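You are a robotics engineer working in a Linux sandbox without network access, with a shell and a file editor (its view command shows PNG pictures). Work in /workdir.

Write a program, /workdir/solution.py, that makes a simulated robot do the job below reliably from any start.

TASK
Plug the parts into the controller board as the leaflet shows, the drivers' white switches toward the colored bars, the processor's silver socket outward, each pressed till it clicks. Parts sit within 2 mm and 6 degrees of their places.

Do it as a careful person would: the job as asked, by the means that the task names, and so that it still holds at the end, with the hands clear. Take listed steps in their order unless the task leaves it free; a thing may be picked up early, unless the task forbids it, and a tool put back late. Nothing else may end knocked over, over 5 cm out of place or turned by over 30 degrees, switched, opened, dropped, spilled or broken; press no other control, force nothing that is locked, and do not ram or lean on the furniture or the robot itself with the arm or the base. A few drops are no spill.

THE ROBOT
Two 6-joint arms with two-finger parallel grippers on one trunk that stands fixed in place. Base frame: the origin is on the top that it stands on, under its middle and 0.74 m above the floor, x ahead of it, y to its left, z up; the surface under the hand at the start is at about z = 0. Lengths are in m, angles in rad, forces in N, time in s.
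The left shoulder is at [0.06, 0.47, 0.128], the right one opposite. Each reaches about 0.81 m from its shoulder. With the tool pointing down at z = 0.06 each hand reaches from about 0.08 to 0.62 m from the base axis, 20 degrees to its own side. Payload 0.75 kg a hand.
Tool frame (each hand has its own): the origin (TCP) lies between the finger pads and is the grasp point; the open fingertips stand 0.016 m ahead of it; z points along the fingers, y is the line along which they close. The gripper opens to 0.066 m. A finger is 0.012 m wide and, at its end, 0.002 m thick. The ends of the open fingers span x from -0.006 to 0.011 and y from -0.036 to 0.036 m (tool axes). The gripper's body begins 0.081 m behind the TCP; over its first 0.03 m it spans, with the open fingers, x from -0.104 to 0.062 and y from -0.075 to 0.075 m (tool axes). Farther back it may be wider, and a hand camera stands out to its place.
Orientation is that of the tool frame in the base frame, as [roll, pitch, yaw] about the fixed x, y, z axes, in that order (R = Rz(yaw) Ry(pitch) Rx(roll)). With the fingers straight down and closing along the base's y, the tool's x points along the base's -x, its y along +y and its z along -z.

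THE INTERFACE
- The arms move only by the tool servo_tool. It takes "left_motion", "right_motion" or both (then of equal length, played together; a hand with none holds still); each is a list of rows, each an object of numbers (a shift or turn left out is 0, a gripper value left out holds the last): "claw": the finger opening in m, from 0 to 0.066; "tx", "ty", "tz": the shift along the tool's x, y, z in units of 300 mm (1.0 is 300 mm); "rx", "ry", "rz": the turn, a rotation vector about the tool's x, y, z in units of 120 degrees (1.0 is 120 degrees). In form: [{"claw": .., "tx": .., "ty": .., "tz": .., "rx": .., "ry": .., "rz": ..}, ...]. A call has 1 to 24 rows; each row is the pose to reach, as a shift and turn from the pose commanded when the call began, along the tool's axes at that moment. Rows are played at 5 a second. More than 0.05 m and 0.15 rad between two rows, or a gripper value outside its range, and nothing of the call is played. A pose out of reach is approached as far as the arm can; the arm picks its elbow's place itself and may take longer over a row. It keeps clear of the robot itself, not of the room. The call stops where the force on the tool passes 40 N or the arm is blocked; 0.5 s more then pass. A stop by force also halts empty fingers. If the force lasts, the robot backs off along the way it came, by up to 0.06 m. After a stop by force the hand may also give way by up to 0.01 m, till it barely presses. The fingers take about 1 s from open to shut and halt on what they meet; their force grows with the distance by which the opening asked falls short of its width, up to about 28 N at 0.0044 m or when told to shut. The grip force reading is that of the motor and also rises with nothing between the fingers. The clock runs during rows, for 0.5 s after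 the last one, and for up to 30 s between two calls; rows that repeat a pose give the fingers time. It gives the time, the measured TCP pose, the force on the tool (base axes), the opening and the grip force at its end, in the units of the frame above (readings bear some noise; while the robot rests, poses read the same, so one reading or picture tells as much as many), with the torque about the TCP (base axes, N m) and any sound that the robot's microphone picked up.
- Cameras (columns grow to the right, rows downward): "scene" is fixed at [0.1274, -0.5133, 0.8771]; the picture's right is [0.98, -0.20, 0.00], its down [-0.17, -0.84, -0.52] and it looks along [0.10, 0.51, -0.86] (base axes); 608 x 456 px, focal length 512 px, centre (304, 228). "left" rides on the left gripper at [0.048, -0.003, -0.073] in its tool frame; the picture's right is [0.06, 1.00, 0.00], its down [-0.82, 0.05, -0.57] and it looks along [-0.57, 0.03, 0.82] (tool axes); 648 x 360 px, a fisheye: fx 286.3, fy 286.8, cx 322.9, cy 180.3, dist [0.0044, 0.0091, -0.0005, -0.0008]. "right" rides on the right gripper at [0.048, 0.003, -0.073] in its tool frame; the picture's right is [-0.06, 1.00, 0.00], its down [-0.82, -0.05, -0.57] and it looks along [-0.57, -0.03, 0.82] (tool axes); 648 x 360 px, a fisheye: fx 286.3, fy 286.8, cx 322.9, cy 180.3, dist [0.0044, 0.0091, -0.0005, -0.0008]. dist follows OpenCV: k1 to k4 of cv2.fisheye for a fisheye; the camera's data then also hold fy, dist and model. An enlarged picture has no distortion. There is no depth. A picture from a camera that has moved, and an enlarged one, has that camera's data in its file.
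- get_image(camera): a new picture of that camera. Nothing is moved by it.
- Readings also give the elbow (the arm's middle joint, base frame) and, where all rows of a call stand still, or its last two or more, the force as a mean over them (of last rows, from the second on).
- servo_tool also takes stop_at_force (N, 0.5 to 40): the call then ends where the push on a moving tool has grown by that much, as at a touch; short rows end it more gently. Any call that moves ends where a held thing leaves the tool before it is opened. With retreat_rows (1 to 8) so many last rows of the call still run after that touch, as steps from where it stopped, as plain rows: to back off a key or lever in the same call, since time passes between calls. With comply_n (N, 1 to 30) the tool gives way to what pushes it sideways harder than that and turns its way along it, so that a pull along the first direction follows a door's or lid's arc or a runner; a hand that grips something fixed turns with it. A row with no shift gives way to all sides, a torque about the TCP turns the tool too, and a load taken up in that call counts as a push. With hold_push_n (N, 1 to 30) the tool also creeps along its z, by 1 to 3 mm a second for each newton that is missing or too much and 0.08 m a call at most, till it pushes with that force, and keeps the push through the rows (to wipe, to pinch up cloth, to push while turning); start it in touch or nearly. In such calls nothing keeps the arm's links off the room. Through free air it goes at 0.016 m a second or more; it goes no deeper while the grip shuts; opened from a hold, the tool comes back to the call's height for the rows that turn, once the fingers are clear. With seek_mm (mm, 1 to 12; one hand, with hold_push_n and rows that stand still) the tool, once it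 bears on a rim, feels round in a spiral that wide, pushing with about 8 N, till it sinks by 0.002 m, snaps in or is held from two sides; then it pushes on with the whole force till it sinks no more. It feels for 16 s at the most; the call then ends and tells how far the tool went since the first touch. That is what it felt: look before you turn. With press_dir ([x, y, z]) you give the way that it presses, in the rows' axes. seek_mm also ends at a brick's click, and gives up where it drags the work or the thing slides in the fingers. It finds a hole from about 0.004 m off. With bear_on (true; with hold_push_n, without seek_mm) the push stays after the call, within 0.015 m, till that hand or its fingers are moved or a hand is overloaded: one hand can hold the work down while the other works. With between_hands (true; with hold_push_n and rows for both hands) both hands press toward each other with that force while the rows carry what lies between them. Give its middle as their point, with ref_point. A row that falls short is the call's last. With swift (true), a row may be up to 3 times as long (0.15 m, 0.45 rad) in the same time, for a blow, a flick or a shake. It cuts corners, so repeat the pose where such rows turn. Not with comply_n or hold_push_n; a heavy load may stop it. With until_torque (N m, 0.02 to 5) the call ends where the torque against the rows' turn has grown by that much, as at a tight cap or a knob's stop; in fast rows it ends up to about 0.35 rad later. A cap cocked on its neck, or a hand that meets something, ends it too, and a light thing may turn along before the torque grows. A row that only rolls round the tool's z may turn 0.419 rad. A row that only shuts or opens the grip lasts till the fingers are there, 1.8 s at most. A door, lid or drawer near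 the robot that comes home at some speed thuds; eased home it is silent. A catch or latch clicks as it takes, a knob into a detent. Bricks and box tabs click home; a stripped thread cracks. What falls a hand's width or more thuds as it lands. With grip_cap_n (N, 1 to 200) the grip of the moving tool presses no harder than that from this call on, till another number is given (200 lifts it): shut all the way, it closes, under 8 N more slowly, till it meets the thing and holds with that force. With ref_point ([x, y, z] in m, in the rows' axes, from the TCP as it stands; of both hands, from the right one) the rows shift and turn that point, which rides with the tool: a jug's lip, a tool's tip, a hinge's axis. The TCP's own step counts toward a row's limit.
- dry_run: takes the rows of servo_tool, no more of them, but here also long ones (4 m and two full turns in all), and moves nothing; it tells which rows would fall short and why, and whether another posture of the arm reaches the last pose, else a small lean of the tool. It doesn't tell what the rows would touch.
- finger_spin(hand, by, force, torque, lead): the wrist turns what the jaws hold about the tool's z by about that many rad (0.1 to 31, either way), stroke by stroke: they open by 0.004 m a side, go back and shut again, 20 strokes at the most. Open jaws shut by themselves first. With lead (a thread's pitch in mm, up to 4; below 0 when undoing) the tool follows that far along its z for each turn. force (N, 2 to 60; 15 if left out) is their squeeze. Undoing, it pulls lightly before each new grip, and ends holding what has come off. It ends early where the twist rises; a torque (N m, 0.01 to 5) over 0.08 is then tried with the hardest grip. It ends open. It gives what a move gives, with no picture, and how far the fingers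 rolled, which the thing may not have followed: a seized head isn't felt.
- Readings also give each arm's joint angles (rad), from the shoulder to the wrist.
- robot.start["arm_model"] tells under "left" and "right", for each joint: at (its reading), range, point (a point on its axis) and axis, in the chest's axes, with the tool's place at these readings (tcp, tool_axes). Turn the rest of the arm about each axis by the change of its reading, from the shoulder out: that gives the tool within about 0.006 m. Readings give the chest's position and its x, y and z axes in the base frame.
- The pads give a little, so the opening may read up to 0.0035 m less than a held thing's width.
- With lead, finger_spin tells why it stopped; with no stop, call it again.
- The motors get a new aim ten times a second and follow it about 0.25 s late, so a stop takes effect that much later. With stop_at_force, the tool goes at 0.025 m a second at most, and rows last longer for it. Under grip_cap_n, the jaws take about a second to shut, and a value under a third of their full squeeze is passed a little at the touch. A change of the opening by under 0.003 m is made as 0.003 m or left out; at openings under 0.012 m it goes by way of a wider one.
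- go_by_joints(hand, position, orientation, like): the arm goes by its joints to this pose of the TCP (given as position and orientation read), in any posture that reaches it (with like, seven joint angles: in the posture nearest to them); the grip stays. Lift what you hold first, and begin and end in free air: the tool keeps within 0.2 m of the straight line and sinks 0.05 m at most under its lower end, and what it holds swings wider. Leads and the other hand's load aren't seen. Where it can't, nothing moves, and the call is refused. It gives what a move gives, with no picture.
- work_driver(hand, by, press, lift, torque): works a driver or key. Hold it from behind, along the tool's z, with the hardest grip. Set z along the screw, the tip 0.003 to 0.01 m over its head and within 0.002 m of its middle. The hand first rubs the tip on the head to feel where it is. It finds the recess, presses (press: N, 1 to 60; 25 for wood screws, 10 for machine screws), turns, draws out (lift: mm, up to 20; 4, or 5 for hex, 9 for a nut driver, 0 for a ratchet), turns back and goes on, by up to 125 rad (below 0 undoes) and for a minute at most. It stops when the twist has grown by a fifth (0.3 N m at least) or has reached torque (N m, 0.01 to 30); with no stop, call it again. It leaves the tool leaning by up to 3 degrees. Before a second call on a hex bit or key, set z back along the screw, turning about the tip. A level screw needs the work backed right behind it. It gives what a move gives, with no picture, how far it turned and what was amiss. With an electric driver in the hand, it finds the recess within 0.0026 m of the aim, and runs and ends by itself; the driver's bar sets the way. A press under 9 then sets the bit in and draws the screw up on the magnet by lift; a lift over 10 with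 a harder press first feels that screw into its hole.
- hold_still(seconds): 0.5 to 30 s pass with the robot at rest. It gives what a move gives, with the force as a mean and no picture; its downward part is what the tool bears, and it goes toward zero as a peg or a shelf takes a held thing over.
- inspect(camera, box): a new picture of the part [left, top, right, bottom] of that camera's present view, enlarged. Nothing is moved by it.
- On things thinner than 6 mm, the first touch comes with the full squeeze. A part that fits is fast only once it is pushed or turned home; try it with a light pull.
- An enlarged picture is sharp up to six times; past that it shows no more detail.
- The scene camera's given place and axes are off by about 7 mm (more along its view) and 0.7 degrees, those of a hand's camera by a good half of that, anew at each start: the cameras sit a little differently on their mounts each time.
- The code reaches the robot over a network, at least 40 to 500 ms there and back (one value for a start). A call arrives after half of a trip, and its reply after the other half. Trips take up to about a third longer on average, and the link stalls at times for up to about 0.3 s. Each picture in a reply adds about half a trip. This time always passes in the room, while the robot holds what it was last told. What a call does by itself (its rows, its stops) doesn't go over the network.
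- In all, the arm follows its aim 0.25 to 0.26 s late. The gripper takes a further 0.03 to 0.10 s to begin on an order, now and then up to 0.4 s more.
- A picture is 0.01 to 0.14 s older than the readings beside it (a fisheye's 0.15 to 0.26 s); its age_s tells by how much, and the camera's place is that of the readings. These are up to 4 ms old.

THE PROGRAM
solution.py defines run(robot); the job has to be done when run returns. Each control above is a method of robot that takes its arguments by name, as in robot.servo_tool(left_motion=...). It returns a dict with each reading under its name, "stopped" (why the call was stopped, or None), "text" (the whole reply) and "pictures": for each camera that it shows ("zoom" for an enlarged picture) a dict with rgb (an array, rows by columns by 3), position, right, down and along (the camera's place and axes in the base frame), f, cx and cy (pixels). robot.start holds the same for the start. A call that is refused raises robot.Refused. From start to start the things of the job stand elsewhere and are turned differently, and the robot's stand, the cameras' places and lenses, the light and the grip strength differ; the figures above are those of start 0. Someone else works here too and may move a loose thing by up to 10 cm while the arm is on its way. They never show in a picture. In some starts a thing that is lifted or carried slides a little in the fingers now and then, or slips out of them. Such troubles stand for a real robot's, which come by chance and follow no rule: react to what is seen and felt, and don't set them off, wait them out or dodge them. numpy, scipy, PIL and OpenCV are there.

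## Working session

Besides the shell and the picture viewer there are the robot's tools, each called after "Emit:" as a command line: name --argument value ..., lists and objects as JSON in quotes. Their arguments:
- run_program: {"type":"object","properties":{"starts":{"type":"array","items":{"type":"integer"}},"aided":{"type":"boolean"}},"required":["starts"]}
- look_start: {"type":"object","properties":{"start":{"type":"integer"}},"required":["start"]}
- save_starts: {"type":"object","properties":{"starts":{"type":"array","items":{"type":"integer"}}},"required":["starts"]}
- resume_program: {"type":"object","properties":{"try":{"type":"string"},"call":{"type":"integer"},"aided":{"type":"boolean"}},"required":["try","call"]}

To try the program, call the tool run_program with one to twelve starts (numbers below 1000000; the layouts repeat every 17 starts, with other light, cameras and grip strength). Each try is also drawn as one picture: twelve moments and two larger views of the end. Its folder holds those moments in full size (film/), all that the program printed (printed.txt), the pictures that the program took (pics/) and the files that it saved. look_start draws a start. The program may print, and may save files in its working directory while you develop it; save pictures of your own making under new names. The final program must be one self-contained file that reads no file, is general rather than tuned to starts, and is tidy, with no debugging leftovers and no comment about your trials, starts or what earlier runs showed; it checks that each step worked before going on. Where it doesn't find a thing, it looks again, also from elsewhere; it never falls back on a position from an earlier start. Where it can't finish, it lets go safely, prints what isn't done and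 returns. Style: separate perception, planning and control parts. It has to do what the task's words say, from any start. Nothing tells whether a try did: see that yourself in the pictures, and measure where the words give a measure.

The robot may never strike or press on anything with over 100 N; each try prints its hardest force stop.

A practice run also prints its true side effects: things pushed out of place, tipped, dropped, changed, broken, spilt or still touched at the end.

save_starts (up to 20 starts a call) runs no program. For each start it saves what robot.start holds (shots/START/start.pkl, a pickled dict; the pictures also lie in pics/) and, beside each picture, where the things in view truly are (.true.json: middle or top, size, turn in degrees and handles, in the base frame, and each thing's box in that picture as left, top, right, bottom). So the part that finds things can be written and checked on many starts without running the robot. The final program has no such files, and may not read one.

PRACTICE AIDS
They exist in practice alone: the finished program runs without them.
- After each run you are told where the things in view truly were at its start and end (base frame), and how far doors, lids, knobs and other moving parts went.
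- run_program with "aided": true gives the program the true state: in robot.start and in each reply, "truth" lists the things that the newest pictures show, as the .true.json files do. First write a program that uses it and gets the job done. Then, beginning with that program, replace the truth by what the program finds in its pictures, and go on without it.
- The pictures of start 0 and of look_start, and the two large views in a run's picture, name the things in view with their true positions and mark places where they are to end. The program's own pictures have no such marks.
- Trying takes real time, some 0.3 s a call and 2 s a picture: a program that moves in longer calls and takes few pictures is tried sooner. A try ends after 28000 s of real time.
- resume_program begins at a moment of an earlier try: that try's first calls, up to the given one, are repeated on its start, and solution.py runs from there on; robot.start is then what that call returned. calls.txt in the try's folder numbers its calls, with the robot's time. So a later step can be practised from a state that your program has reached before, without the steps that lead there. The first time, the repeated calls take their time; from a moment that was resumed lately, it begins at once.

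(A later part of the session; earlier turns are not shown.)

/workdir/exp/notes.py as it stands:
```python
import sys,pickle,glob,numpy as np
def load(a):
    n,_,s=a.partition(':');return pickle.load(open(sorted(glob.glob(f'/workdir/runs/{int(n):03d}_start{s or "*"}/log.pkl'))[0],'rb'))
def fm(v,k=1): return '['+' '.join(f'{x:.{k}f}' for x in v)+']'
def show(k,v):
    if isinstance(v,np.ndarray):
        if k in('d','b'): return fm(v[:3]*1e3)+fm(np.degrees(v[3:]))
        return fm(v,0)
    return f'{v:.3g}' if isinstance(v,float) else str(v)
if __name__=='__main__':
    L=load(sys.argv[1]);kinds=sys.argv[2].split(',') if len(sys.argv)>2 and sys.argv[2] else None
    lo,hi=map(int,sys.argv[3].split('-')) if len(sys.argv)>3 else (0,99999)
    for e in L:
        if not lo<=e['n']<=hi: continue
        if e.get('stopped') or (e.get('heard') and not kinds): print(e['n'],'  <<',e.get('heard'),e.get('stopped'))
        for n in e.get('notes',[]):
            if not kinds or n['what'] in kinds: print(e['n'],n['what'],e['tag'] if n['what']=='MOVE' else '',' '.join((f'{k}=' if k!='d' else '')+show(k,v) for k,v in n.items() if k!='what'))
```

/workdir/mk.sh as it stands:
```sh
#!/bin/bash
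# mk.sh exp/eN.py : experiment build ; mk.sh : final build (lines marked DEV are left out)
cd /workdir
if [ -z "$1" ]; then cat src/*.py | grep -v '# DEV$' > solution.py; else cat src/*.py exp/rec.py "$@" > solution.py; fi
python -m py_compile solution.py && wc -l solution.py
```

```bash
cd /workdir; cat exp/main.py; cat src/q_job.py
```

```text
def run(robot):
    try: Job(robot).do()
    finally: save_log()


# ======================================================================================
# Control: the job
# ======================================================================================

class Job:
    SURVEY = [(0.22, 0.22, 0.24, 0, 20), (0.18, 0.18, 0.24, 90, 20), (0.26, 0.3, 0.24, 90, -10), (0.42, 0.42, 0.24, 0, 0),
              (0.42, 0.26, 0.24, 0, -10), (0.34, 0.06, 0.24, 0, 0)]
    CLOSE_LOOKS = [(0.18, 0), (0.26, 1), (0.22, 4)]       # the distance, and which of the viewpoints

    def __init__(self, robot):
        self.link = Link(robot)
        self.eyes = Eyes(self.link)
        self.scene, self.calibration = self.eyes.scene, self.eyes.calibration
        self.planner = Planner(self.scene)
        self.hands = Hands(self.link, self.planner)
        self.load = None      # what the working hand has taken up
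        self.shunned = []     # the holds with which a move has failed
        self.sweep = []       # the looks that cover the table, the next one first

    # ---- finding the board and the parts ----

    def begin(self):
        between_hands = np.mean([arm.tool[:3, 3] for arm in self.hands.arms.values()], axis=0)
        for side in SIDES:
            self.eyes.find_board(self.eyes.view_of(side, self.eyes.lenses[side]), between_hands)
        for side, arm in self.hands.arms.items():
            arm.anchor()
            self.hands.go_straight(arm, hand_pose(side, *Hands.PARKED), stride=0.04)
        views = [view for side in SIDES for view in self.tour(side)]
        if self.scene.board is None:
            raise Unseen("the controller board is not in sight")
        for view in views:
            self.scene.take_in(view)
        self.sweep = [(spot, *look) for look in ((0.25, 0), (0.19, 3)) for spot in self.planner.hiding_places()]

    def tour(self, side):
        """Takes a parked hand's camera over its half of the table and close over the board. Gives the views of the table."""
        def look_from(*place):
            self.hands.go_straight(self.hands.arms[side], hand_pose(side, *place), stride=0.04)
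            view = self.eyes.wide(side)
            seen = self.scene.board is not None and self.eyes.see_board(view)
            if not seen and not self.calibration.board_sightings(side):
                self.eyes.find_board(view, view.aim_point(0) if self.scene.board is None else self.scene.board[:3, 3])
            return view

        views = [look_from(*place) for place in self.SURVEY]
        if self.scene.board is not None:
            x, y = np.clip(self.scene.board[:2, 3] * (1, SIDES[side]), (0.3, 0.04), (0.36, 0.1))
            for number, place in enumerate([(0.13, -80, 0), (0.13, 75, -15), (0.18, 0, 0), (0.2, 40, 0), (0.2, -40, 0)]):
                if number < 2 or self.calibration.board_sightings(side) < 5:
                    look_from(x, y, *place)
        self.hands.go_straight(self.hands.arms[side], hand_pose(side, *Hands.PARKED), stride=0.04)
        return views

    def look_at(self, spot, distance, choice, sought):
        note(what="SEARCH", at=spot * 1e3)  # DEV
        viewpoints = self.planner.viewpoints(spot * (1, 1, 0), distance)
        viewpoints.sort(key=lambda viewpoint: viewpoint[0] != self.hands.working)
        if viewpoints:
            side, tool = viewpoints[choice % len(viewpoints)]
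            self.hands.go_over(self.hands.take(side), tool, claw=0.066)
            self.eyes.survey(side, sought)

    def retrace(self, slots):
        """Looks where parts for these slots have vanished, as long as there are too few of them."""
        for lost in self.scene.lost[::-1]:
            needed = sum(slot.kind is lost.kind for slot in slots)
            if needed:
                self.scene.lost.remove(lost)
            for look in self.CLOSE_LOOKS:
                if sum(part.kind is lost.kind for part in self.scene.loose) < needed:
                    self.look_at(lost.middle, *look, [lost.kind])

    def search(self, slots):
        """Looks again at the known parts for these slots, and then all over. Gives the first move that this allows, or None."""
        kinds = {slot.kind for slot in slots}
        spots = [part.middle for part in self.scene.loose if part.kind in kinds][:3]
        close_looks = [(spot, *look) for look in self.CLOSE_LOOKS for spot in spots]
        for _ in range(len(close_looks) + len(self.sweep)):
            if close_looks:
                self.look_at(*close_looks.pop(0), kinds)
            else:
                look = self.sweep.pop(0)      # a look that ends in a mishap is not tried again
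                self.look_at(*look, kinds)
                self.sweep.append(look)
            move = self.planner.next_move(slots, self.shunned)
            if move:
                return move
        return None

    # ---- moving one part ----

    def approach(self, arm, move):
        """Brings a hand over a part. Gives the part's pose as seen from there, or None if it no longer lies as was planned for."""
        part, planned = move.part, move.part.pose
        hover = self.planner.raised(arm.side, planned @ move.grip.tool, max(0.045, apply(planned @ move.grip.tool, FINGERTIP)[2] + 0.03))
        self.hands.go_over(arm, hover, claw=max(move.grip.width, 0.014) + MARGINS[0])
        view = self.eyes.survey(arm.side)
        distance, angle = gap(planned, part.pose)
        if part not in self.scene.loose or distance > 0.012 or angle > 10 * DEG:
            return None
        fit = fit_resting(view, part.kind, part.pose, self.scene.solids(without=part))
        note(what="pick", kind=part.kind.name, sup=fit.support, d=step_between(planned, view.camera @ fit.pose))  # DEV
        return shifted(part.pose, (view.camera @ fit.pose)[:3, 3] - part.pose[:3, 3])

    def drag(self, arm, move, lying):
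        start, end = lying @ move.grip.tool, dragged(move, lying)
        self.hands.go_straight(arm, self.planner.raised(arm.side, shifted(start, 0.022 * Z), 0), claw=0.0)
        for height in (12 * MM, 6 * MM, 4 * MM):
            arm.step(shifted(start, height * Z))
        self.scene.loose.remove(move.part)
        self.scene.lost.append(Part(move.part.kind, move.goal))
        arm.step(shifted(start, -2 * MM * Z), in_touch=True)
        arm.relax()
        for spot in np.linspace(start[:3, 3], end[:3, 3], 9):
            level = max(arm.tool[2, 3], end[2, 3]) - 2 * MM
            arm.step(pose((*spot[:2], level), start[:3, :3]), in_touch=True)
            note(what="drag", d=step_between(start, arm.tool), f=arm.force)  # DEV
        arm.relax()
        self.hands.rise(arm, 0.025)

    def pick(self, arm, move, lying):
        """Takes up a part. Gives the load, or None if there is no room for the fingers after all."""
        part, grip, goal = move.part, move.grip, lying @ move.grip.tool
        opening = HeightMap(self.scene, part).opening_for(shifted(part.pose @ grip.tool, MM * Z), grip.width)
        if not opening:
            return None
        self.hands.go_straight(arm, self.planner.raised(arm.side, shifted(goal, 0.022 * Z), 0), claw=opening)
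        for height in (12 * MM, 4 * MM):
            arm.step(shifted(goal, height * Z))
        gripped = arm.settle(goal) and arm.grasp(grip.width)
        note(what="atgrip", d=step_between(goal, arm.tool), bias=arm.bias * 1e3, w=arm.width * 1e3)  # DEV
        self.scene.loose.remove(part)
        if not gripped:
            self.scene.lost.append(part)
            raise Mishap(f"the {part.kind.name} was not gripped")
        held = inverse(arm.tool) @ lying
        return Load(part.kind, grip, shifted(held, -apply(held, apply(grip.tool, FINGERTIP))[1] * Y))

    def set_down(self, arm, load, goal):
        self.hands.go_over(arm, shifted(goal, 0.016 * Z) @ inverse(load.pose), load)
        with contextlib.suppress(Unseen):
            self.eyes.see_load(arm.side, load)
        for height in (8 * MM, 3 * MM):
            arm.step(shifted(goal, height * Z) @ inverse(load.pose))
        arm.step(shifted(goal, -1.5 * MM * Z) @ inverse(load.pose), in_touch=True)
        arm.relax()
        note(what="setdown", d=step_between(goal, arm.tool @ load.pose))  # DEV
        record = self.scene.loose if load.kind.symmetric else self.scene.lost      # a keyed part is looked over afresh
        record.append(Part(load.kind, levelled(arm.tool @ load.pose, goal)))
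        self.let_go(arm)

    def plug(self, arm, load, slot, goal):
        seat = nearest_seat(slot, inverse(self.scene.board) @ goal)
        insertion = Insertion(arm, self.eyes, load, seat)
        self.hands.go_over(arm, insertion.tool_at(14 * MM), load)
        insertion.look()
        for offset in Insertion.OFFSETS:
            if not self.planner.can_plug(arm.side, load, self.scene.board @ seat):
                raise Mishap(f"the {load.kind.name} has slid too far in the fingers")
            if insertion.attempt(offset):
                break
        else:
            raise Mishap(f"the {load.kind.name} does not go into {slot.name}")
        self.scene.placed[slot] = seat if insertion.clicked else insertion.placed
        if insertion.clicked:
            self.scene.clicked.add(slot)
        self.let_go(arm)
        self.hands.rise(arm, 0.022)
        self.check(arm, slot)

    def check(self, arm, slot):
        """Looks at a part that was left in its socket. If it does not stand there, it counts as loose again."""
        seen = self.eyes.see_in_socket(arm.side, slot)
        miss = None if seen is None else step_between(nearest_seat(slot, seen), seen)
        if slot in self.scene.clicked and (seen is None or np.linalg.norm(miss[:3]) < 3.5 * MM):
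            return
        self.scene.clicked.discard(slot)
        if seen is not None and sideways(miss) < 2.5 * MM and np.linalg.norm(miss[3:]) < 15 * DEG:
            self.scene.placed[slot] = seen
            return
        left = self.scene.placed.pop(slot)
        (self.scene.lost if seen is None else self.scene.loose).append(Part(slot.kind, self.scene.board @ (left if seen is None else seen)))

    def press(self, slot):
        """Presses home a part that stands in its socket."""
        choice = self.planner.pressing_pose(slot, self.hands.working)
        if choice is None:
            raise Mishap(f"no hand can press on the {slot.kind.name} in {slot.name}")
        side, tool, opening = choice
        arm = self.hands.take(side)
        self.hands.go_over(arm, shifted(tool, 0.02 * Z), claw=opening)
        if press_with_fingertips(arm, tool):
            self.scene.clicked.add(slot)
            self.scene.placed[slot] = nearest_seat(slot, self.scene.placed[slot])
        self.hands.rise(arm, 0.025)
        arm.open(0.05)
        self.check(arm, slot)

    def carry_out(self, move):
        arm = self.hands.take(move.side)
        self.shunned.append((move.part.kind, move.side, move.grip))
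        with contextlib.suppress(Dropped):
            lying = self.approach(arm, move)
            if lying is not None and move.grip.width:
                self.load = self.pick(arm, move, lying)
            elif lying is not None:
                self.drag(arm, move, lying)
            if self.load and move.slot:
                self.plug(arm, self.load, move.slot, move.goal)
            elif self.load:
                self.set_down(arm, self.load, move.goal)
        self.shunned.pop()
        if self.load:
            raise Mishap(f"the {self.load.kind.name} slipped out of the fingers")

    def let_go(self, arm):
        opening, self.load = self.load.grip.width + MARGINS[1], None
        arm.open(opening)

    def free(self):
        """After a mishap: sets down what the working hand still holds, and draws the hand up."""
        if not self.hands.working:
            return
        arm = self.hands.arms[self.hands.working]
        for _ in range(3):
            with contextlib.suppress(Mishap):
                arm.anchor()
                move = arm.held_width and self.planner.way_to_table(arm.side, self.load, arm.tool @ self.load.pose)
                if move:
                    self.set_down(arm, self.load, move.goal)
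                break
        with contextlib.suppress(Mishap):
            if self.load:
                self.scene.lost.append(Part(self.load.kind, arm.tool @ self.load.pose))
                self.let_go(arm)
            else:
                arm.open(min(arm.width + 0.008, 0.066))
            self.hands.rise(arm, 0.025)

    # ---- the leaflet's steps ----

    def advance(self, slots):
        """Does the next thing that these slots need. Tells whether there was anything that could be done."""
        standing = [slot for slot in slots if slot in self.scene.placed and slot not in self.scene.clicked]
        empty = [slot for slot in slots if slot not in self.scene.placed]
        if standing:
            self.press(standing[0])
            return True
        self.retrace(empty)
        move = self.planner.next_move(empty, self.shunned) or self.search(empty)
        if move:
            TAG[0] = move.slot.name if move.slot else "table"  # DEV
            note(what="MOVE", kind=move.part.kind.name, side=move.side, at=move.part.middle * 1e3, w=move.grip.width * 1e3, tilt=tilt_of(move.goal @ move.grip.tool, -1) / DEG)  # DEV
            self.carry_out(move)
        return move is not None

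    def fill(self, slots):
        """Works on one step of the leaflet. Tells whether all its parts have clicked home."""
        for _ in range(4 * len(slots) + 12):
            try:
                if self.scene.clicked.issuperset(slots) or not self.advance(slots):
                    break
            except Mishap as mishap:
                print(f"Trying again: {mishap}.")
                note(what="MISHAP", text=str(mishap))  # DEV
                self.free()
        return self.scene.clicked.issuperset(slots)

    def do(self):
        try:
            self.begin()
            note(what="survey", n=len(self.scene.loose))  # DEV
            for slots in LEAFLET_STEPS:
                if not self.fill(slots):
                    continue  # DEV
                    break
            self.hands.park()
        except Mishap as mishap:
            print(f"Stopped: {mishap}.")
            self.free()
        undone = [f"{slot.kind.name} in {slot.name}" for slots in LEAFLET_STEPS for slot in slots if slot not in self.scene.clicked]
        print("Not done: " + ", ".join(undone) if undone else "All parts are plugged in and have clicked.")


def run(robot):
    Job(robot).do()
```

```bash
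cd /workdir; ./mk.sh exp/main.py; df -h /workdir | tail -1; du -sh runs; cat exp/w3.py
```

```text
2405 solution.py
/dev/vda        252G  6.4G   75G   8% /
4.9G	runs
from notes import *
import sys,glob
for d in sorted(glob.glob('/workdir/runs/%03d_start*'%int(sys.argv[1]))):
    run=sys.argv[1]+':'+d.split('start')[1];L=load(run);out=[];first=False;nm=0;tb=0;att=0;pr=0;low=0
    for e in L:
        if e.get('stopped'): out.append(f"{e['n']} STOP {e['stopped'][:40]}")
        if e.get('heard') and e['heard'] not in('snap',) : out.append(f"{e['n']} heard {e['heard']}")
        for n in e.get('notes',[]):
            w=n['what']
            if w=='MOVE': kind=n['kind'];nm+=1;first=True
            if w=='setdown': tb+=1
            if w=='press' and n['n']==8: pr+=1;out.append(f"{e['n']} press {kind}") if kind!='processor' else 0
            if w=='touch': out.append(f"{e['n']} touch {kind} {n['h']:.1f}")
            if w=='BOARDMOVED': out.append(f"{e['n']} BOARDMOVED "+show('d',n['d']))
            if w=='SEARCH' and 'at' in n: out.append(f"{e['n']} search")
            if w=='held':
                if (np.linalg.norm(n['d'][:3])>0.003 or np.linalg.norm(n['d'][3:])>0.1) and (kind!='processor' or first): out.append(f"{e['n']} {kind} {'first' if first else 'later'} {n['sup']:.2f}"+show('d',n['d']))
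                first=False
    print(run,'moves',nm,'table',tb,'press',pr,'maxF %.0f'%max(e.get(s+'_force',[0,0,0])[2] for e in L for s in('left','right')))
    for o in out: print('     ',o)
```

Emit:
run_program --starts '[319,311,318,320,317,321,310,307,308,312,313,322]' --aided true

```text
start 319: the program ran to its end; ended at 1037 s after 494 calls; force stops 0; side effects: none; picture: runs/025_start319/film.png
truly, at the start (base frame, m): blue stepper driver middle [0.258, 0.329, 0.014], turned 55.0 degrees; green terminal block middle [0.523, 0.065, 0.011], turned 140.0 degrees; blue stepper driver middle [0.236, 0.153, 0.014], turned -81.0 degrees; green terminal block middle [0.475, -0.269, 0.011], turned -3.0 degrees; blue stepper driver middle [0.358, 0.287, 0.014], turned -102.0 degrees; green terminal block middle [0.163, 0.005, 0.011], turned 35.0 degrees; gold stepper driver middle [0.057, 0.153, 0.011], turned -78.0 degrees; green terminal block middle [0.511, -0.013, 0.011], turned -43.0 degrees; gold stepper driver middle [0.104, 0.043, 0.011], turned 132.0 degrees; green terminal block middle [0.537, -0.193, 0.011], turned 62.0 degrees; gold stepper driver middle [0.458, 0.313, 0.011], turned -155.0 degrees; green terminal block middle [0.486, -0.122, 0.011], turned -1.0 degrees; red processor module middle [0.157, 0.102, 0.012], turned 175.0 degrees; black relay middle [0.266, -0.216, 0.018], turned 63.0 degrees; red fuse middle [0.298, 0.113, 0.005], turned 93.0 degrees; yellow fuse middle [0.476, 0.101, 0.006], turned 119.0 degrees
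truly, at the end (base frame, m): blue stepper driver middle [0.393, 0.081, 0.028], turned -90.0 degrees; green terminal block middle [0.443, 0.123, 0.025], turned 90.0 degrees; blue stepper driver middle [0.393, 0.165, 0.029], turned -90.0 degrees; green terminal block middle [0.443, -0.045, 0.025], turned -90.0 degrees; blue stepper driver middle [0.393, 0.123, 0.028], turned -90.0 degrees; green terminal block middle [0.443, 0.165, 0.025], turned 90.0 degrees; gold stepper driver middle [0.393, -0.003, 0.026], turned -90.0 degrees; green terminal block middle [0.443, 0.081, 0.025], turned 90.0 degrees; gold stepper driver middle [0.393, -0.045, 0.026], turned -90.0 degrees; green terminal block middle [0.443, -0.003, 0.025], turned 90.0 degrees; gold stepper driver middle [0.393, 0.039, 0.026], turned -90.0 degrees; green terminal block middle [0.443, 0.039, 0.025], turned 90.0 degrees; red processor module middle [0.337, 0.14, 0.027], turned -91.0 degrees; black relay middle [0.337, -0.04, 0.032], turned -90.0 degrees; red fuse middle [0.337, 0.061, 0.024], turned -90.0 degrees; yellow fuse middle [0.337, 0.017, 0.024], turned 91.0 degrees
All parts are plugged in and have clicked.

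start 311: the program ran to its end; ended at 1822 s after 819 calls; force stops 0; side effects: none; picture: runs/025_start311/film.png
truly, at the start (base frame, m): blue stepper driver middle [0.507, -0.164, 0.014], turned 75.0 degrees; green terminal block middle [0.56, -0.365, 0.011], turned -123.0 degrees; blue stepper driver middle [0.384, 0.11, 0.014], turned -78.0 degrees; green terminal block middle [0.292, -0.32, 0.011], turned -56.0 degrees; blue stepper driver middle [0.521, 0.031, 0.014], turned 161.0 degrees; green terminal block middle [0.301, -0.494, 0.011], turned 30.0 degrees; gold stepper driver middle [0.256, 0.201, 0.011], turned -95.0 degrees; green terminal block middle [0.184, -0.334, 0.011], turned 106.0 degrees; gold stepper driver middle [0.246, 0.121, 0.011], turned 122.0 degrees; green terminal block middle [0.638, -0.362, 0.011], turned -67.0 degrees; gold stepper driver middle [0.089, 0.022, 0.011], turned 34.0 degrees; green terminal block middle [0.198, -0.208, 0.011], turned 66.0 degrees; red processor module middle [0.318, 0.123, 0.012], turned -16.0 degrees; black relay middle [0.207, 0.023, 0.018], turned -68.0 degrees; red fuse middle [0.243, -0.268, 0.002], turned 39.0 degrees; yellow fuse middle [0.493, -0.272, 0.002], turned 154.0 degrees
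truly, at the end (base frame, m): blue stepper driver middle [0.393, -0.069, 0.028], turned -90.0 degrees; green terminal block middle [0.443, -0.069, 0.025], turned -90.0 degrees; blue stepper driver middle [0.393, -0.027, 0.029], turned -90.0 degrees; green terminal block middle [0.443, -0.153, 0.025], turned -90.0 degrees; blue stepper driver middle [0.393, 0.015, 0.028], turned -90.0 degrees; green terminal block middle [0.443, -0.111, 0.025], turned -90.0 degrees; gold stepper driver middle [0.393, -0.153, 0.026], turned -90.0 degrees; green terminal block middle [0.443, -0.027, 0.025], turned -90.0 degrees; gold stepper driver middle [0.394, -0.195, 0.026], turned -90.0 degrees; green terminal block middle [0.443, 0.015, 0.025], turned -90.0 degrees; gold stepper driver middle [0.393, -0.111, 0.026], turned -90.0 degrees; green terminal block middle [0.443, -0.195, 0.025], turned -90.0 degrees; red processor module middle [0.337, -0.01, 0.027], turned -90.0 degrees; black relay middle [0.337, -0.19, 0.032], turned 90.0 degrees; red fuse middle [0.337, -0.09, 0.025], turned 90.0 degrees; yellow fuse middle [0.337, -0.134, 0.024], turned 89.0 degrees
Trying again: the blue driver was not gripped.
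Trying again: the blue driver was not gripped.
Trying again: the blue driver was not gripped.
Trying again: the blue driver was not gripped.
Trying again: the blue driver was not gripped.
Trying again: the blue driver does not show as expected in the fingers.
Trying again: the gold driver was not gripped.
Trying again: the gold driver was not gripped.
Trying again: the gold driver was not gripped.
Trying again: the gold driver was not gripped.
Trying again: the gold driver was not gripped.
Trying again: the gold driver was not gripped.
Trying again: the gold driver was not gripped.
Trying again: the processor was not gripped.
Trying again: the processor was not gripped.
Trying again: the processor was not gripped.
Trying again: the processor was not gripped.
Trying again: the processor was not gripped.
All parts are plugged in and have clicked.

start 318: the program ran to its end; ended at 1104 s after 515 calls; force stops 0; side effects: none; picture: runs/025_start318/film.png
truly, at the start (base frame, m): blue stepper driver middle [0.188, 0.077, 0.014], turned -160.0 degrees; green terminal block middle [0.591, -0.179, 0.011], turned -34.0 degrees; blue stepper driver middle [0.393, 0.333, 0.014], turned -130.0 degrees; green terminal block middle [0.275, -0.263, 0.011], turned -180.0 degrees; blue stepper driver middle [0.476, 0.287, 0.014], turned 87.0 degrees; green terminal block middle [0.507, -0.143, 0.011], turned -173.0 degrees; gold stepper driver middle [0.132, 0.082, 0.011], turned 164.0 degrees; green terminal block middle [0.328, -0.119, 0.011], turned 176.0 degrees; gold stepper driver middle [0.432, 0.441, 0.011], turned -169.0 degrees; green terminal block middle [0.439, -0.19, 0.011], turned -4.0 degrees; gold stepper driver middle [0.382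, 0.39, 0.011], turned 103.0 degrees; green terminal block middle [0.311, -0.179, 0.011], turned 58.0 degrees; red processor module middle [0.528, 0.203, 0.012], turned -100.0 degrees; black relay middle [0.397, -0.142, 0.018], turned -140.0 degrees; red fuse middle [0.149, -0.173, 0.002], turned -70.0 degrees; yellow fuse middle [0.275, 0.275, 0.002], turned 0.0 degrees
truly, at the end (base frame, m): blue stepper driver middle [0.393, 0.165, 0.028], turned -90.0 degrees; green terminal block middle [0.443, 0.081, 0.025], turned -90.0 degrees; blue stepper driver middle [0.393, 0.081, 0.028], turned -90.0 degrees; green terminal block middle [0.443, 0.039, 0.025], turned 90.0 degrees; blue stepper driver middle [0.393, 0.123, 0.029], turned -90.0 degrees; green terminal block middle [0.443, 0.123, 0.025], turned -90.0 degrees; gold stepper driver middle [0.393, 0.039, 0.026], turned -90.0 degrees; green terminal block middle [0.443, -0.045, 0.025], turned -90.0 degrees; gold stepper driver middle [0.393, -0.003, 0.026], turned -90.0 degrees; green terminal block middle [0.443, 0.165, 0.025], turned 90.0 degrees; gold stepper driver middle [0.393, -0.045, 0.026], turned -89.0 degrees; green terminal block middle [0.443, -0.003, 0.025], turned -90.0 degrees; red processor module middle [0.337, 0.14, 0.027], turned -90.0 degrees; black relay middle [0.338, -0.04, 0.032], turned -90.0 degrees; red fuse middle [0.337, 0.06, 0.024], turned 89.0 degrees; yellow fuse middle [0.337, 0.017, 0.024], turned 90.0 degrees
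All parts are plugged in and have clicked.

start 320: the program ran to its end; ended at 1014 s after 481 calls; force stops 0; side effects: none; picture: runs/025_start320/film.png
truly, at the start (base frame, m): blue stepper driver middle [0.471, 0.045, 0.014], turned -107.0 degrees; green terminal block middle [0.373, -0.321, 0.011], turned -33.0 degrees; blue stepper driver middle [0.493, 0.313, 0.014], turned 130.0 degrees; green terminal block middle [0.327, -0.17, 0.011], turned -108.0 degrees; blue stepper driver middle [0.324, 0.289, 0.014], turned -57.0 degrees; green terminal block middle [0.506, -0.218, 0.011], turned -54.0 degrees; gold stepper driver middle [0.22, 0.174, 0.011], turned 6.0 degrees; green terminal block middle [0.128, 0.059, 0.011], turned 161.0 degrees; gold stepper driver middle [0.086, 0.194, 0.011], turned -75.0 degrees; green terminal block middle [0.463, -0.184, 0.011], turned -23.0 degrees; gold stepper driver middle [0.309, 0.37, 0.011], turned -163.0 degrees; green terminal block middle [0.406, -0.236, 0.011], turned 0.0 degrees; red processor module middle [0.405, 0.31, 0.012], turned -49.0 degrees; black relay middle [0.084, 0.072, 0.018], turned 0.0 degrees; red fuse middle [0.263, -0.094, 0.004], turned 80.0 degrees; yellow fuse middle [0.354, -0.234, 0.002], turned -147.0 degrees
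truly, at the end (base frame, m): blue stepper driver middle [0.343, 0.081, 0.029], turned -90.0 degrees; green terminal block middle [0.393, 0.039, 0.025], turned -90.0 degrees; blue stepper driver middle [0.343, 0.165, 0.028], turned -90.0 degrees; green terminal block middle [0.393, -0.003, 0.025], turned 90.0 degrees; blue stepper driver middle [0.343, 0.123, 0.028], turned -90.0 degrees; green terminal block middle [0.393, 0.123, 0.025], turned 90.0 degrees; gold stepper driver middle [0.343, 0.039, 0.026], turned -90.0 degrees; green terminal block middle [0.393, 0.165, 0.025], turned -90.0 degrees; gold stepper driver middle [0.343, -0.003, 0.026], turned -90.0 degrees; green terminal block middle [0.393, 0.081, 0.025], turned 90.0 degrees; gold stepper driver middle [0.343, -0.045, 0.026], turned -89.0 degrees; green terminal block middle [0.393, -0.045, 0.025], turned -90.0 degrees; red processor module middle [0.287, 0.14, 0.027], turned -90.0 degrees; black relay middle [0.287, -0.04, 0.032], turned -90.0 degrees; red fuse middle [0.287, 0.059, 0.024], turned 90.0 degrees; yellow fuse middle [0.287, 0.016, 0.024], turned 90.0 degrees
All parts are plugged in and have clicked.

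start 317: the program ran to its end; ended at 1150 s after 540 calls; force stops 1, the hardest at 40 N; side effects: none; picture: runs/025_start317/film.png
truly, at the start (base frame, m): blue stepper driver middle [0.357, 0.334, 0.014], turned -102.0 degrees; green terminal block middle [0.143, 0.166, 0.011], turned -131.0 degrees; blue stepper driver middle [0.518, 0.343, 0.014], turned 66.0 degrees; green terminal block middle [0.184, -0.13, 0.011], turned -157.0 degrees; blue stepper driver middle [0.455, 0.196, 0.014], turned -73.0 degrees; green terminal block middle [0.268, -0.191, 0.011], turned -133.0 degrees; gold stepper driver middle [0.481, 0.123, 0.011], turned -138.0 degrees; green terminal block middle [0.415, -0.187, 0.011], turned -2.0 degrees; gold stepper driver middle [0.095, 0.133, 0.011], turned 116.0 degrees; green terminal block middle [0.467, -0.154, 0.011], turned -172.0 degrees; gold stepper driver middle [0.166, 0.31, 0.011], turned -66.0 degrees; green terminal block middle [0.212, -0.278, 0.011], turned -1.0 degrees; red processor module middle [0.291, 0.287, 0.012], turned 69.0 degrees; black relay middle [0.192, 0.078, 0.018], turned -142.0 degrees; red fuse middle [0.431, 0.123, 0.005], turned 17.0 degrees; yellow fuse middle [0.095, -0.043, 0.002], turned 79.0 degrees
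truly, at the end (base frame, m): blue stepper driver middle [0.343, 0.031, 0.028], turned -90.0 degrees; green terminal block middle [0.393, 0.115, 0.025], turned -90.0 degrees; blue stepper driver middle [0.343, 0.115, 0.029], turned -90.0 degrees; green terminal block middle [0.393, -0.053, 0.025], turned 90.0 degrees; blue stepper driver middle [0.343, 0.073, 0.028], turned -90.0 degrees; green terminal block middle [0.393, -0.011, 0.025], turned 90.0 degrees; gold stepper driver middle [0.343, -0.095, 0.026], turned -90.0 degrees; green terminal block middle [0.393, -0.095, 0.025], turned -90.0 degrees; gold stepper driver middle [0.343, -0.011, 0.026], turned -90.0 degrees; green terminal block middle [0.393, 0.073, 0.025], turned 90.0 degrees; gold stepper driver middle [0.343, -0.053, 0.026], turned -90.0 degrees; green terminal block middle [0.393, 0.031, 0.025], turned -90.0 degrees; red processor module middle [0.287, 0.09, 0.027], turned -90.0 degrees; black relay middle [0.287, -0.09, 0.032], turned 90.0 degrees; red fuse middle [0.287, 0.011, 0.024], turned 90.0 degrees; yellow fuse middle [0.287, -0.034, 0.024], turned 90.0 degrees
Trying again: the right arm was stopped: stopped in row 6 (right hand): the force on the tool passed its limit at 40 N (the readings are from after the stop); the commanded pose is now the measured one.
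All parts are plugged in and have clicked.

start 321: the program ran to its end; ended at 1050 s after 471 calls; force stops 0; side effects: none; picture: runs/025_start321/film.png
truly, at the start (base frame, m): blue stepper driver middle [0.467, 0.037, 0.014], turned 47.0 degrees; green terminal block middle [0.235, -0.028, 0.011], turned -85.0 degrees; blue stepper driver middle [0.398, 0.336, 0.014], turned -15.0 degrees; green terminal block middle [0.447, -0.011, 0.011], turned -89.0 degrees; blue stepper driver middle [0.398, 0.481, 0.014], turned 159.0 degrees; green terminal block middle [0.38, -0.132, 0.011], turned -93.0 degrees; gold stepper driver middle [0.472, 0.11, 0.011], turned -143.0 degrees; green terminal block middle [0.529, -0.251, 0.011], turned -176.0 degrees; gold stepper driver middle [0.415, 0.275, 0.011], turned 150.0 degrees; green terminal block middle [0.131, -0.056, 0.011], turned -171.0 degrees; gold stepper driver middle [0.192, 0.374, 0.011], turned -158.0 degrees; green terminal block middle [0.213, -0.186, 0.011], turned 19.0 degrees; red processor module middle [0.108, 0.057, 0.012], turned 150.0 degrees; black relay middle [0.362, -0.263, 0.018], turned 35.0 degrees; red fuse middle [0.305, 0.218, 0.003], turned -124.0 degrees; yellow fuse middle [0.182, 0.142, 0.002], turned -10.0 degrees
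truly, at the end (base frame, m): blue stepper driver middle [0.343, 0.081, 0.028], turned -90.0 degrees; green terminal block middle [0.393, 0.165, 0.025], turned 90.0 degrees; blue stepper driver middle [0.343, 0.165, 0.028], turned -90.0 degrees; green terminal block middle [0.393, 0.123, 0.025], turned -90.0 degrees; blue stepper driver middle [0.343, 0.123, 0.028], turned -90.0 degrees; green terminal block middle [0.393, -0.003, 0.025], turned 90.0 degrees; gold stepper driver middle [0.343, -0.003, 0.026], turned -90.0 degrees; green terminal block middle [0.393, 0.081, 0.025], turned -90.0 degrees; gold stepper driver middle [0.343, 0.039, 0.026], turned -90.0 degrees; green terminal block middle [0.393, -0.045, 0.025], turned 90.0 degrees; gold stepper driver middle [0.343, -0.044, 0.026], turned -90.0 degrees; green terminal block middle [0.393, 0.039, 0.025], turned -90.0 degrees; red processor module middle [0.287, 0.14, 0.027], turned -90.0 degrees; black relay middle [0.287, -0.04, 0.032], turned -90.0 degrees; red fuse middle [0.287, 0.06, 0.024], turned 91.0 degrees; yellow fuse middle [0.287, 0.017, 0.024], turned 90.0 degrees
All parts are plugged in and have clicked.

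start 310: the program ran to its end; ended at 907 s after 446 calls; force stops 0; side effects: none; picture: runs/025_start310/film.png
truly, at the start (base frame, m): blue stepper driver middle [0.271, 0.252, 0.014], turned -106.0 degrees; green terminal block middle [0.434, -0.153, 0.011], turned -67.0 degrees; blue stepper driver middle [0.425, 0.279, 0.014], turned 131.0 degrees; green terminal block middle [0.187, -0.255, 0.011], turned -114.0 degrees; blue stepper driver middle [0.095, 0.18, 0.014], turned 47.0 degrees; green terminal block middle [0.089, -0.093, 0.011], turned -136.0 degrees; gold stepper driver middle [0.101, 0.1, 0.011], turned 120.0 degrees; green terminal block middle [0.083, -0.313, 0.011], turned 23.0 degrees; gold stepper driver middle [0.162, 0.126, 0.011], turned -110.0 degrees; green terminal block middle [0.253, -0.29, 0.011], turned 136.0 degrees; gold stepper driver middle [0.309, 0.378, 0.011], turned 178.0 degrees; green terminal block middle [0.344, -0.288, 0.011], turned -167.0 degrees; red processor module middle [0.343, 0.231, 0.012], turned -70.0 degrees; black relay middle [0.419, -0.087, 0.018], turned 6.0 degrees; red fuse middle [0.422, 0.043, 0.002], turned -124.0 degrees; yellow fuse middle [0.157, -0.133, 0.002], turned 63.0 degrees
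truly, at the end (base frame, m): blue stepper driver middle [0.293, 0.073, 0.029], turned -90.0 degrees; green terminal block middle [0.343, 0.073, 0.025], turned 90.0 degrees; blue stepper driver middle [0.293, 0.115, 0.028], turned -90.0 degrees; green terminal block middle [0.343, 0.031, 0.025], turned 90.0 degrees; blue stepper driver middle [0.293, 0.031, 0.028], turned -90.0 degrees; green terminal block middle [0.343, -0.095, 0.025], turned -90.0 degrees; gold stepper driver middle [0.293, -0.011, 0.026], turned -90.0 degrees; green terminal block middle [0.343, 0.115, 0.025], turned -90.0 degrees; gold stepper driver middle [0.293, -0.053, 0.026], turned -90.0 degrees; green terminal block middle [0.343, -0.011, 0.025], turned -90.0 degrees; gold stepper driver middle [0.293, -0.095, 0.026], turned -90.0 degrees; green terminal block middle [0.343, -0.053, 0.025], turned -90.0 degrees; red processor module middle [0.237, 0.09, 0.027], turned -90.0 degrees; black relay middle [0.237, -0.09, 0.032], turned -90.0 degrees; red fuse middle [0.237, 0.01, 0.024], turned -90.0 degrees; yellow fuse middle [0.237, -0.033, 0.024], turned -90.0 degrees
All parts are plugged in and have clicked.

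start 307: the program ran to its end; ended at 1179 s after 522 calls; force stops 0; side effects: none; picture: runs/025_start307/film.png
truly, at the start (base frame, m): blue stepper driver middle [0.552, 0.285, 0.014], turned 62.0 degrees; green terminal block middle [0.138, -0.176, 0.011], turned -37.0 degrees; blue stepper driver middle [0.217, 0.282, 0.014], turned 104.0 degrees; green terminal block middle [0.504, -0.119, 0.011], turned -41.0 degrees; blue stepper driver middle [0.412, 0.183, 0.014], turned 7.0 degrees; green terminal block middle [0.245, -0.012, 0.011], turned 111.0 degrees; gold stepper driver middle [0.36, 0.201, 0.011], turned 76.0 degrees; green terminal block middle [0.272, -0.295, 0.011], turned -102.0 degrees; gold stepper driver middle [0.255, 0.139, 0.011], turned 83.0 degrees; green terminal block middle [0.344, -0.333, 0.011], turned -117.0 degrees; gold stepper driver middle [0.125, 0.071, 0.011], turned 153.0 degrees; green terminal block middle [0.357, -0.239, 0.011], turned -170.0 degrees; red processor module middle [0.263, 0.049, 0.012], turned 13.0 degrees; black relay middle [0.258, -0.201, 0.018], turned 66.0 degrees; red fuse middle [0.566, -0.293, 0.002], turned 31.0 degrees; yellow fuse middle [0.117, -0.107, 0.002], turned -142.0 degrees
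truly, at the end (base frame, m): blue stepper driver middle [0.393, -0.019, 0.029], turned -90.0 degrees; green terminal block middle [0.443, -0.061, 0.025], turned 90.0 degrees; blue stepper driver middle [0.393, 0.023, 0.028], turned -90.0 degrees; green terminal block middle [0.443, 0.023, 0.025], turned 90.0 degrees; blue stepper driver middle [0.393, 0.065, 0.028], turned -90.0 degrees; green terminal block middle [0.443, 0.065, 0.025], turned -90.0 degrees; gold stepper driver middle [0.393, -0.145, 0.026], turned -90.0 degrees; green terminal block middle [0.443, -0.019, 0.025], turned 90.0 degrees; gold stepper driver middle [0.393, -0.061, 0.026], turned -90.0 degrees; green terminal block middle [0.443, -0.103, 0.025], turned 90.0 degrees; gold stepper driver middle [0.393, -0.103, 0.026], turned -90.0 degrees; green terminal block middle [0.443, -0.145, 0.025], turned 90.0 degrees; red processor module middle [0.337, 0.04, 0.027], turned -90.0 degrees; black relay middle [0.337, -0.14, 0.032], turned 91.0 degrees; red fuse middle [0.337, -0.04, 0.024], turned 90.0 degrees; yellow fuse middle [0.337, -0.084, 0.024], turned 90.0 degrees
All parts are plugged in and have clicked.

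start 308: the program ran to its end; ended at 1059 s after 518 calls; force stops 0; side effects: none; picture: runs/025_start308/film.png
truly, at the start (base frame, m): blue stepper driver middle [0.475, 0.295, 0.014], turned -124.0 degrees; green terminal block middle [0.364, -0.186, 0.011], turned -124.0 degrees; blue stepper driver middle [0.545, 0.357, 0.014], turned -21.0 degrees; green terminal block middle [0.46, -0.085, 0.011], turned -120.0 degrees; blue stepper driver middle [0.098, 0.064, 0.014], turned -60.0 degrees; green terminal block middle [0.149, -0.206, 0.011], turned -41.0 degrees; gold stepper driver middle [0.408, 0.279, 0.011], turned -66.0 degrees; green terminal block middle [0.357, -0.231, 0.011], turned 98.0 degrees; gold stepper driver middle [0.341, 0.314, 0.011], turned -29.0 degrees; gold stepper driver middle [0.198, 0.108, 0.011], turned -103.0 degrees; green terminal block middle [0.526, -0.265, 0.011], turned -119.0 degrees; red processor module middle [0.169, 0.293, 0.012], turned 88.0 degrees; black relay middle [0.267, -0.23, 0.018], turned 171.0 degrees; red fuse middle [0.129, -0.038, 0.002], turned 102.0 degrees; yellow fuse middle [0.23, 0.227, 0.002], turned 54.0 degrees; fuse stand middle [0.195, -0.05, 0.006], turned -90.0 degrees
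truly, at the end (base frame, m): blue stepper driver middle [0.343, 0.031, 0.028], turned -90.0 degrees; green terminal block middle [0.393, -0.095, 0.025], turned 90.0 degrees; blue stepper driver middle [0.343, 0.073, 0.029], turned -90.0 degrees; green terminal block middle [0.393, 0.073, 0.025], turned -89.0 degrees; blue stepper driver middle [0.343, 0.115, 0.028], turned -90.0 degrees; green terminal block middle [0.393, -0.011, 0.025], turned 90.0 degrees; gold stepper driver middle [0.343, -0.011, 0.026], turned -90.0 degrees; green terminal block middle [0.393, -0.053, 0.025], turned -90.0 degrees; gold stepper driver middle [0.343, -0.053, 0.026], turned -90.0 degrees; green terminal block middle [0.393, 0.115, 0.025], turned -91.0 degrees; gold stepper driver middle [0.343, -0.095, 0.026], turned -90.0 degrees; green terminal block middle [0.393, 0.031, 0.025], turned -90.0 degrees; red processor module middle [0.287, 0.09, 0.027], turned -90.0 degrees; black relay middle [0.287, -0.09, 0.032], turned -90.0 degrees; red fuse middle [0.287, 0.009, 0.025], turned 90.0 degrees; yellow fuse middle [0.287, -0.033, 0.024], turned 90.0 degrees
All parts are plugged in and have clicked.

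start 312: the program ran to its end; ended at 1141 s after 483 calls; force stops 0; side effects: none; picture: runs/025_start312/film.png
truly, at the start (base frame, m): blue stepper driver middle [0.107, 0.132, 0.014], turned 103.0 degrees; green terminal block middle [0.096, -0.3, 0.011], turned -27.0 degrees; blue stepper driver middle [0.361, 0.236, 0.014], turned 86.0 degrees; green terminal block middle [0.38, -0.216, 0.011], turned -156.0 degrees; blue stepper driver middle [0.1, 0.026, 0.014], turned -145.0 degrees; green terminal block middle [0.238, -0.19, 0.011], turned 89.0 degrees; gold stepper driver middle [0.16, 0.209, 0.011], turned 171.0 degrees; green terminal block middle [0.477, 0.056, 0.011], turned 66.0 degrees; gold stepper driver middle [0.427, 0.213, 0.011], turned 20.0 degrees; green terminal block middle [0.089, -0.168, 0.011], turned -120.0 degrees; gold stepper driver middle [0.41, 0.365, 0.011], turned 147.0 degrees; green terminal block middle [0.138, -0.254, 0.011], turned 75.0 degrees; red processor module middle [0.273, 0.238, 0.012], turned 169.0 degrees; black relay middle [0.176, 0.078, 0.018], turned -113.0 degrees; red fuse middle [0.232, 0.196, 0.002], turned -78.0 degrees; yellow fuse middle [0.323, -0.197, 0.002], turned -106.0 degrees
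truly, at the end (base frame, m): blue stepper driver middle [0.343, 0.073, 0.028], turned -90.0 degrees; green terminal block middle [0.393, 0.073, 0.025], turned 90.0 degrees; blue stepper driver middle [0.343, 0.115, 0.028], turned -90.0 degrees; green terminal block middle [0.393, -0.095, 0.025], turned -90.0 degrees; blue stepper driver middle [0.343, 0.031, 0.029], turned -90.0 degrees; green terminal block middle [0.393, -0.053, 0.025], turned -90.0 degrees; gold stepper driver middle [0.343, -0.095, 0.027], turned -90.0 degrees; green terminal block middle [0.393, 0.115, 0.025], turned 90.0 degrees; gold stepper driver middle [0.343, -0.011, 0.026], turned -90.0 degrees; green terminal block middle [0.393, -0.011, 0.025], turned 90.0 degrees; gold stepper driver middle [0.343, -0.053, 0.026], turned -90.0 degrees; green terminal block middle [0.393, 0.031, 0.025], turned -90.0 degrees; red processor module middle [0.287, 0.09, 0.027], turned -90.0 degrees; black relay middle [0.287, -0.09, 0.032], turned 90.0 degrees; red fuse middle [0.287, 0.01, 0.024], turned 91.0 degrees; yellow fuse middle [0.287, -0.035, 0.024], turned 90.0 degrees
All parts are plugged in and have clicked.

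start 313: the program ran to its end; ended at 1148 s after 523 calls; force stops 0; side effects: none; picture: runs/025_start313/film.png
truly, at the start (base frame, m): blue stepper driver middle [0.409, 0.263, 0.014], turned 15.0 degrees; green terminal block middle [0.124, -0.081, 0.011], turned 51.0 degrees; blue stepper driver middle [0.176, 0.105, 0.014], turned 110.0 degrees; green terminal block middle [0.236, -0.134, 0.011], turned -108.0 degrees; green terminal block middle [0.358, -0.171, 0.011], turned 71.0 degrees; gold stepper driver middle [0.484, 0.349, 0.011], turned -83.0 degrees; green terminal block middle [0.481, -0.02, 0.011], turned 84.0 degrees; gold stepper driver middle [0.397, 0.362, 0.011], turned -151.0 degrees; green terminal block middle [0.171, -0.127, 0.011], turned 149.0 degrees; gold stepper driver middle [0.18, 0.232, 0.011], turned -10.0 degrees; green terminal block middle [0.482, -0.145, 0.011], turned 16.0 degrees; red processor module middle [0.289, 0.296, 0.012], turned 87.0 degrees; black relay middle [0.308, -0.193, 0.018], turned 8.0 degrees; red fuse middle [0.486, 0.102, 0.002], turned -97.0 degrees; yellow fuse middle [0.444, 0.075, 0.002], turned -1.0 degrees; fuse stand middle [0.195, 0.0, 0.006], turned -90.0 degrees
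truly, at the end (base frame, m): blue stepper driver middle [0.343, 0.123, 0.028], turned -90.0 degrees; green terminal block middle [0.393, 0.165, 0.025], turned -90.0 degrees; blue stepper driver middle [0.343, 0.165, 0.029], turned -90.0 degrees; green terminal block middle [0.393, -0.003, 0.025], turned 90.0 degrees; blue stepper driver middle [0.343, 0.081, 0.028], turned -90.0 degrees; green terminal block middle [0.393, -0.045, 0.025], turned -90.0 degrees; gold stepper driver middle [0.343, -0.045, 0.026], turned -90.0 degrees; green terminal block middle [0.393, 0.123, 0.025], turned -90.0 degrees; gold stepper driver middle [0.343, 0.039, 0.026], turned -90.0 degrees; green terminal block middle [0.393, 0.039, 0.025], turned -90.0 degrees; gold stepper driver middle [0.343, -0.003, 0.026], turned -90.0 degrees; green terminal block middle [0.393, 0.081, 0.025], turned 90.0 degrees; red processor module middle [0.287, 0.14, 0.027], turned -90.0 degrees; black relay middle [0.288, -0.04, 0.032], turned 90.0 degrees; red fuse middle [0.287, 0.06, 0.024], turned 91.0 degrees; yellow fuse middle [0.287, 0.016, 0.024], turned 90.0 degrees
All parts are plugged in and have clicked.

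start 322: the program ran to its end; ended at 1076 s after 511 calls; force stops 0; side effects: none; picture: runs/025_start322/film.png
truly, at the start (base frame, m): blue stepper driver middle [0.147, 0.101, 0.014], turned 122.0 degrees; green terminal block middle [0.329, -0.165, 0.011], turned 78.0 degrees; blue stepper driver middle [0.243, 0.319, 0.014], turned -179.0 degrees; green terminal block middle [0.255, -0.197, 0.011], turned 94.0 degrees; blue stepper driver middle [0.433, 0.342, 0.014], turned 18.0 degrees; green terminal block middle [0.255, -0.16, 0.011], turned -90.0 degrees; gold stepper driver middle [0.322, 0.29, 0.011], turned -160.0 degrees; green terminal block middle [0.472, 0.095, 0.011], turned -129.0 degrees; gold stepper driver middle [0.139, 0.211, 0.011], turned 85.0 degrees; green terminal block middle [0.24, -0.259, 0.011], turned -51.0 degrees; gold stepper driver middle [0.465, -0.016, 0.011], turned -14.0 degrees; green terminal block middle [0.237, -0.03, 0.011], turned 91.0 degrees; red processor module middle [0.094, 0.021, 0.012], turned -97.0 degrees; black relay middle [0.214, 0.171, 0.018], turned -31.0 degrees; red fuse middle [0.493, -0.227, 0.002], turned 167.0 degrees; yellow fuse middle [0.471, -0.129, 0.002], turned -151.0 degrees
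truly, at the end (base frame, m): blue stepper driver middle [0.343, 0.123, 0.028], turned -90.0 degrees; green terminal block middle [0.393, -0.045, 0.025], turned -90.0 degrees; blue stepper driver middle [0.343, 0.081, 0.028], turned -90.0 degrees; green terminal block middle [0.393, 0.039, 0.025], turned -90.0 degrees; blue stepper driver middle [0.343, 0.165, 0.028], turned -90.0 degrees; green terminal block middle [0.393, -0.003, 0.025], turned 90.0 degrees; gold stepper driver middle [0.343, 0.039, 0.026], turned -90.0 degrees; green terminal block middle [0.393, 0.123, 0.025], turned -90.0 degrees; gold stepper driver middle [0.343, -0.003, 0.026], turned -90.0 degrees; green terminal block middle [0.393, 0.081, 0.025], turned 90.0 degrees; gold stepper driver middle [0.343, -0.045, 0.026], turned -90.0 degrees; green terminal block middle [0.393, 0.165, 0.025], turned 90.0 degrees; red processor module middle [0.287, 0.14, 0.027], turned -90.0 degrees; black relay middle [0.287, -0.04, 0.032], turned -90.0 degrees; red fuse middle [0.287, 0.06, 0.024], turned 89.0 degrees; yellow fuse middle [0.287, 0.016, 0.024], turned 90.0 degrees
All parts are plugged in and have clicked.
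```

```bash
cd /workdir/exp; python w3.py 25 | head -120
```

```text
25:307 moves 19 table 3 press 1 maxF 22
      320 search
      364 search
25:308 moves 17 table 1 press 3 maxF 20
      65 search
      68 search
      163 terminal block later 0.79[-0.5 -3.7 0.2][9.0 -0.9 3.5]
      165 terminal block later 0.76[0.2 2.5 -0.0][-5.9 0.5 -2.3]
      188 press terminal block
      271 press blue driver
25:310 moves 17 table 1 press 1 maxF 28
25:311 moves 42 table 4 press 1 maxF 22
      230 search
      244 search
      259 search
      276 search
      291 search
      310 blue driver later 0.45[-7.1 -1.8 6.9][4.1 -19.8 0.2]
      317 search
      373 search
      440 search
      453 search
      467 search
      481 search
      495 search
      509 search
      526 gold driver first 0.80[4.6 0.2 -1.6][-0.9 0.1 -0.2]
      538 gold driver later 0.81[5.9 0.1 -5.7][-0.4 9.8 0.2]
      548 press gold driver
      567 search
      584 search
      624 search
      639 search
      655 search
      669 search
      682 search
25:312 moves 17 table 1 press 1 maxF 21
      340 search
25:313 moves 19 table 3 press 1 maxF 20
      425 red fuse later 0.88[2.7 0.7 3.2][-1.8 11.7 -0.5]
      436 red fuse later 0.82[1.9 0.2 1.6][-0.6 7.3 -0.2]
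      445 red fuse later 0.77[-1.9 -1.1 -1.2][2.9 -6.2 1.6]
25:317 moves 20 table 3 press 1 maxF 21
      185 STOP stopped in row 6 (right hand): the force
      187 heard pop
      371 search
      526 relay first 0.76[0.3 0.1 3.0][-0.4 1.5 -0.5]
25:318 moves 19 table 3 press 1 maxF 20
      378 search
      378 search
      382 search
      382 search
      382 search
      385 search
      389 search
      394 search
      480 search
      484 search
25:319 moves 18 table 2 press 1 maxF 20
      403 red fuse first 0.85[1.2 0.4 2.8][-0.2 10.1 -0.8]
      407 red fuse later 0.83[2.4 0.2 2.0][-0.3 9.7 -0.6]
      429 yellow fuse first 0.65[-0.0 -1.4 9.8][-6.0 -30.4 -5.6]
25:320 moves 18 table 2 press 1 maxF 22
25:321 moves 18 table 1 press 1 maxF 22
      114 search
25:322 moves 21 table 2 press 1 maxF 20
      110 search
      113 search
      174 terminal block first 0.71[-3.2 -2.7 1.6][6.3 -5.9 2.6]
      240 blue driver first 0.84[0.8 0.1 3.5][-0.0 1.5 -0.2]
      263 blue driver first 0.84[1.4 0.0 7.1][0.1 2.5 0.0]
```

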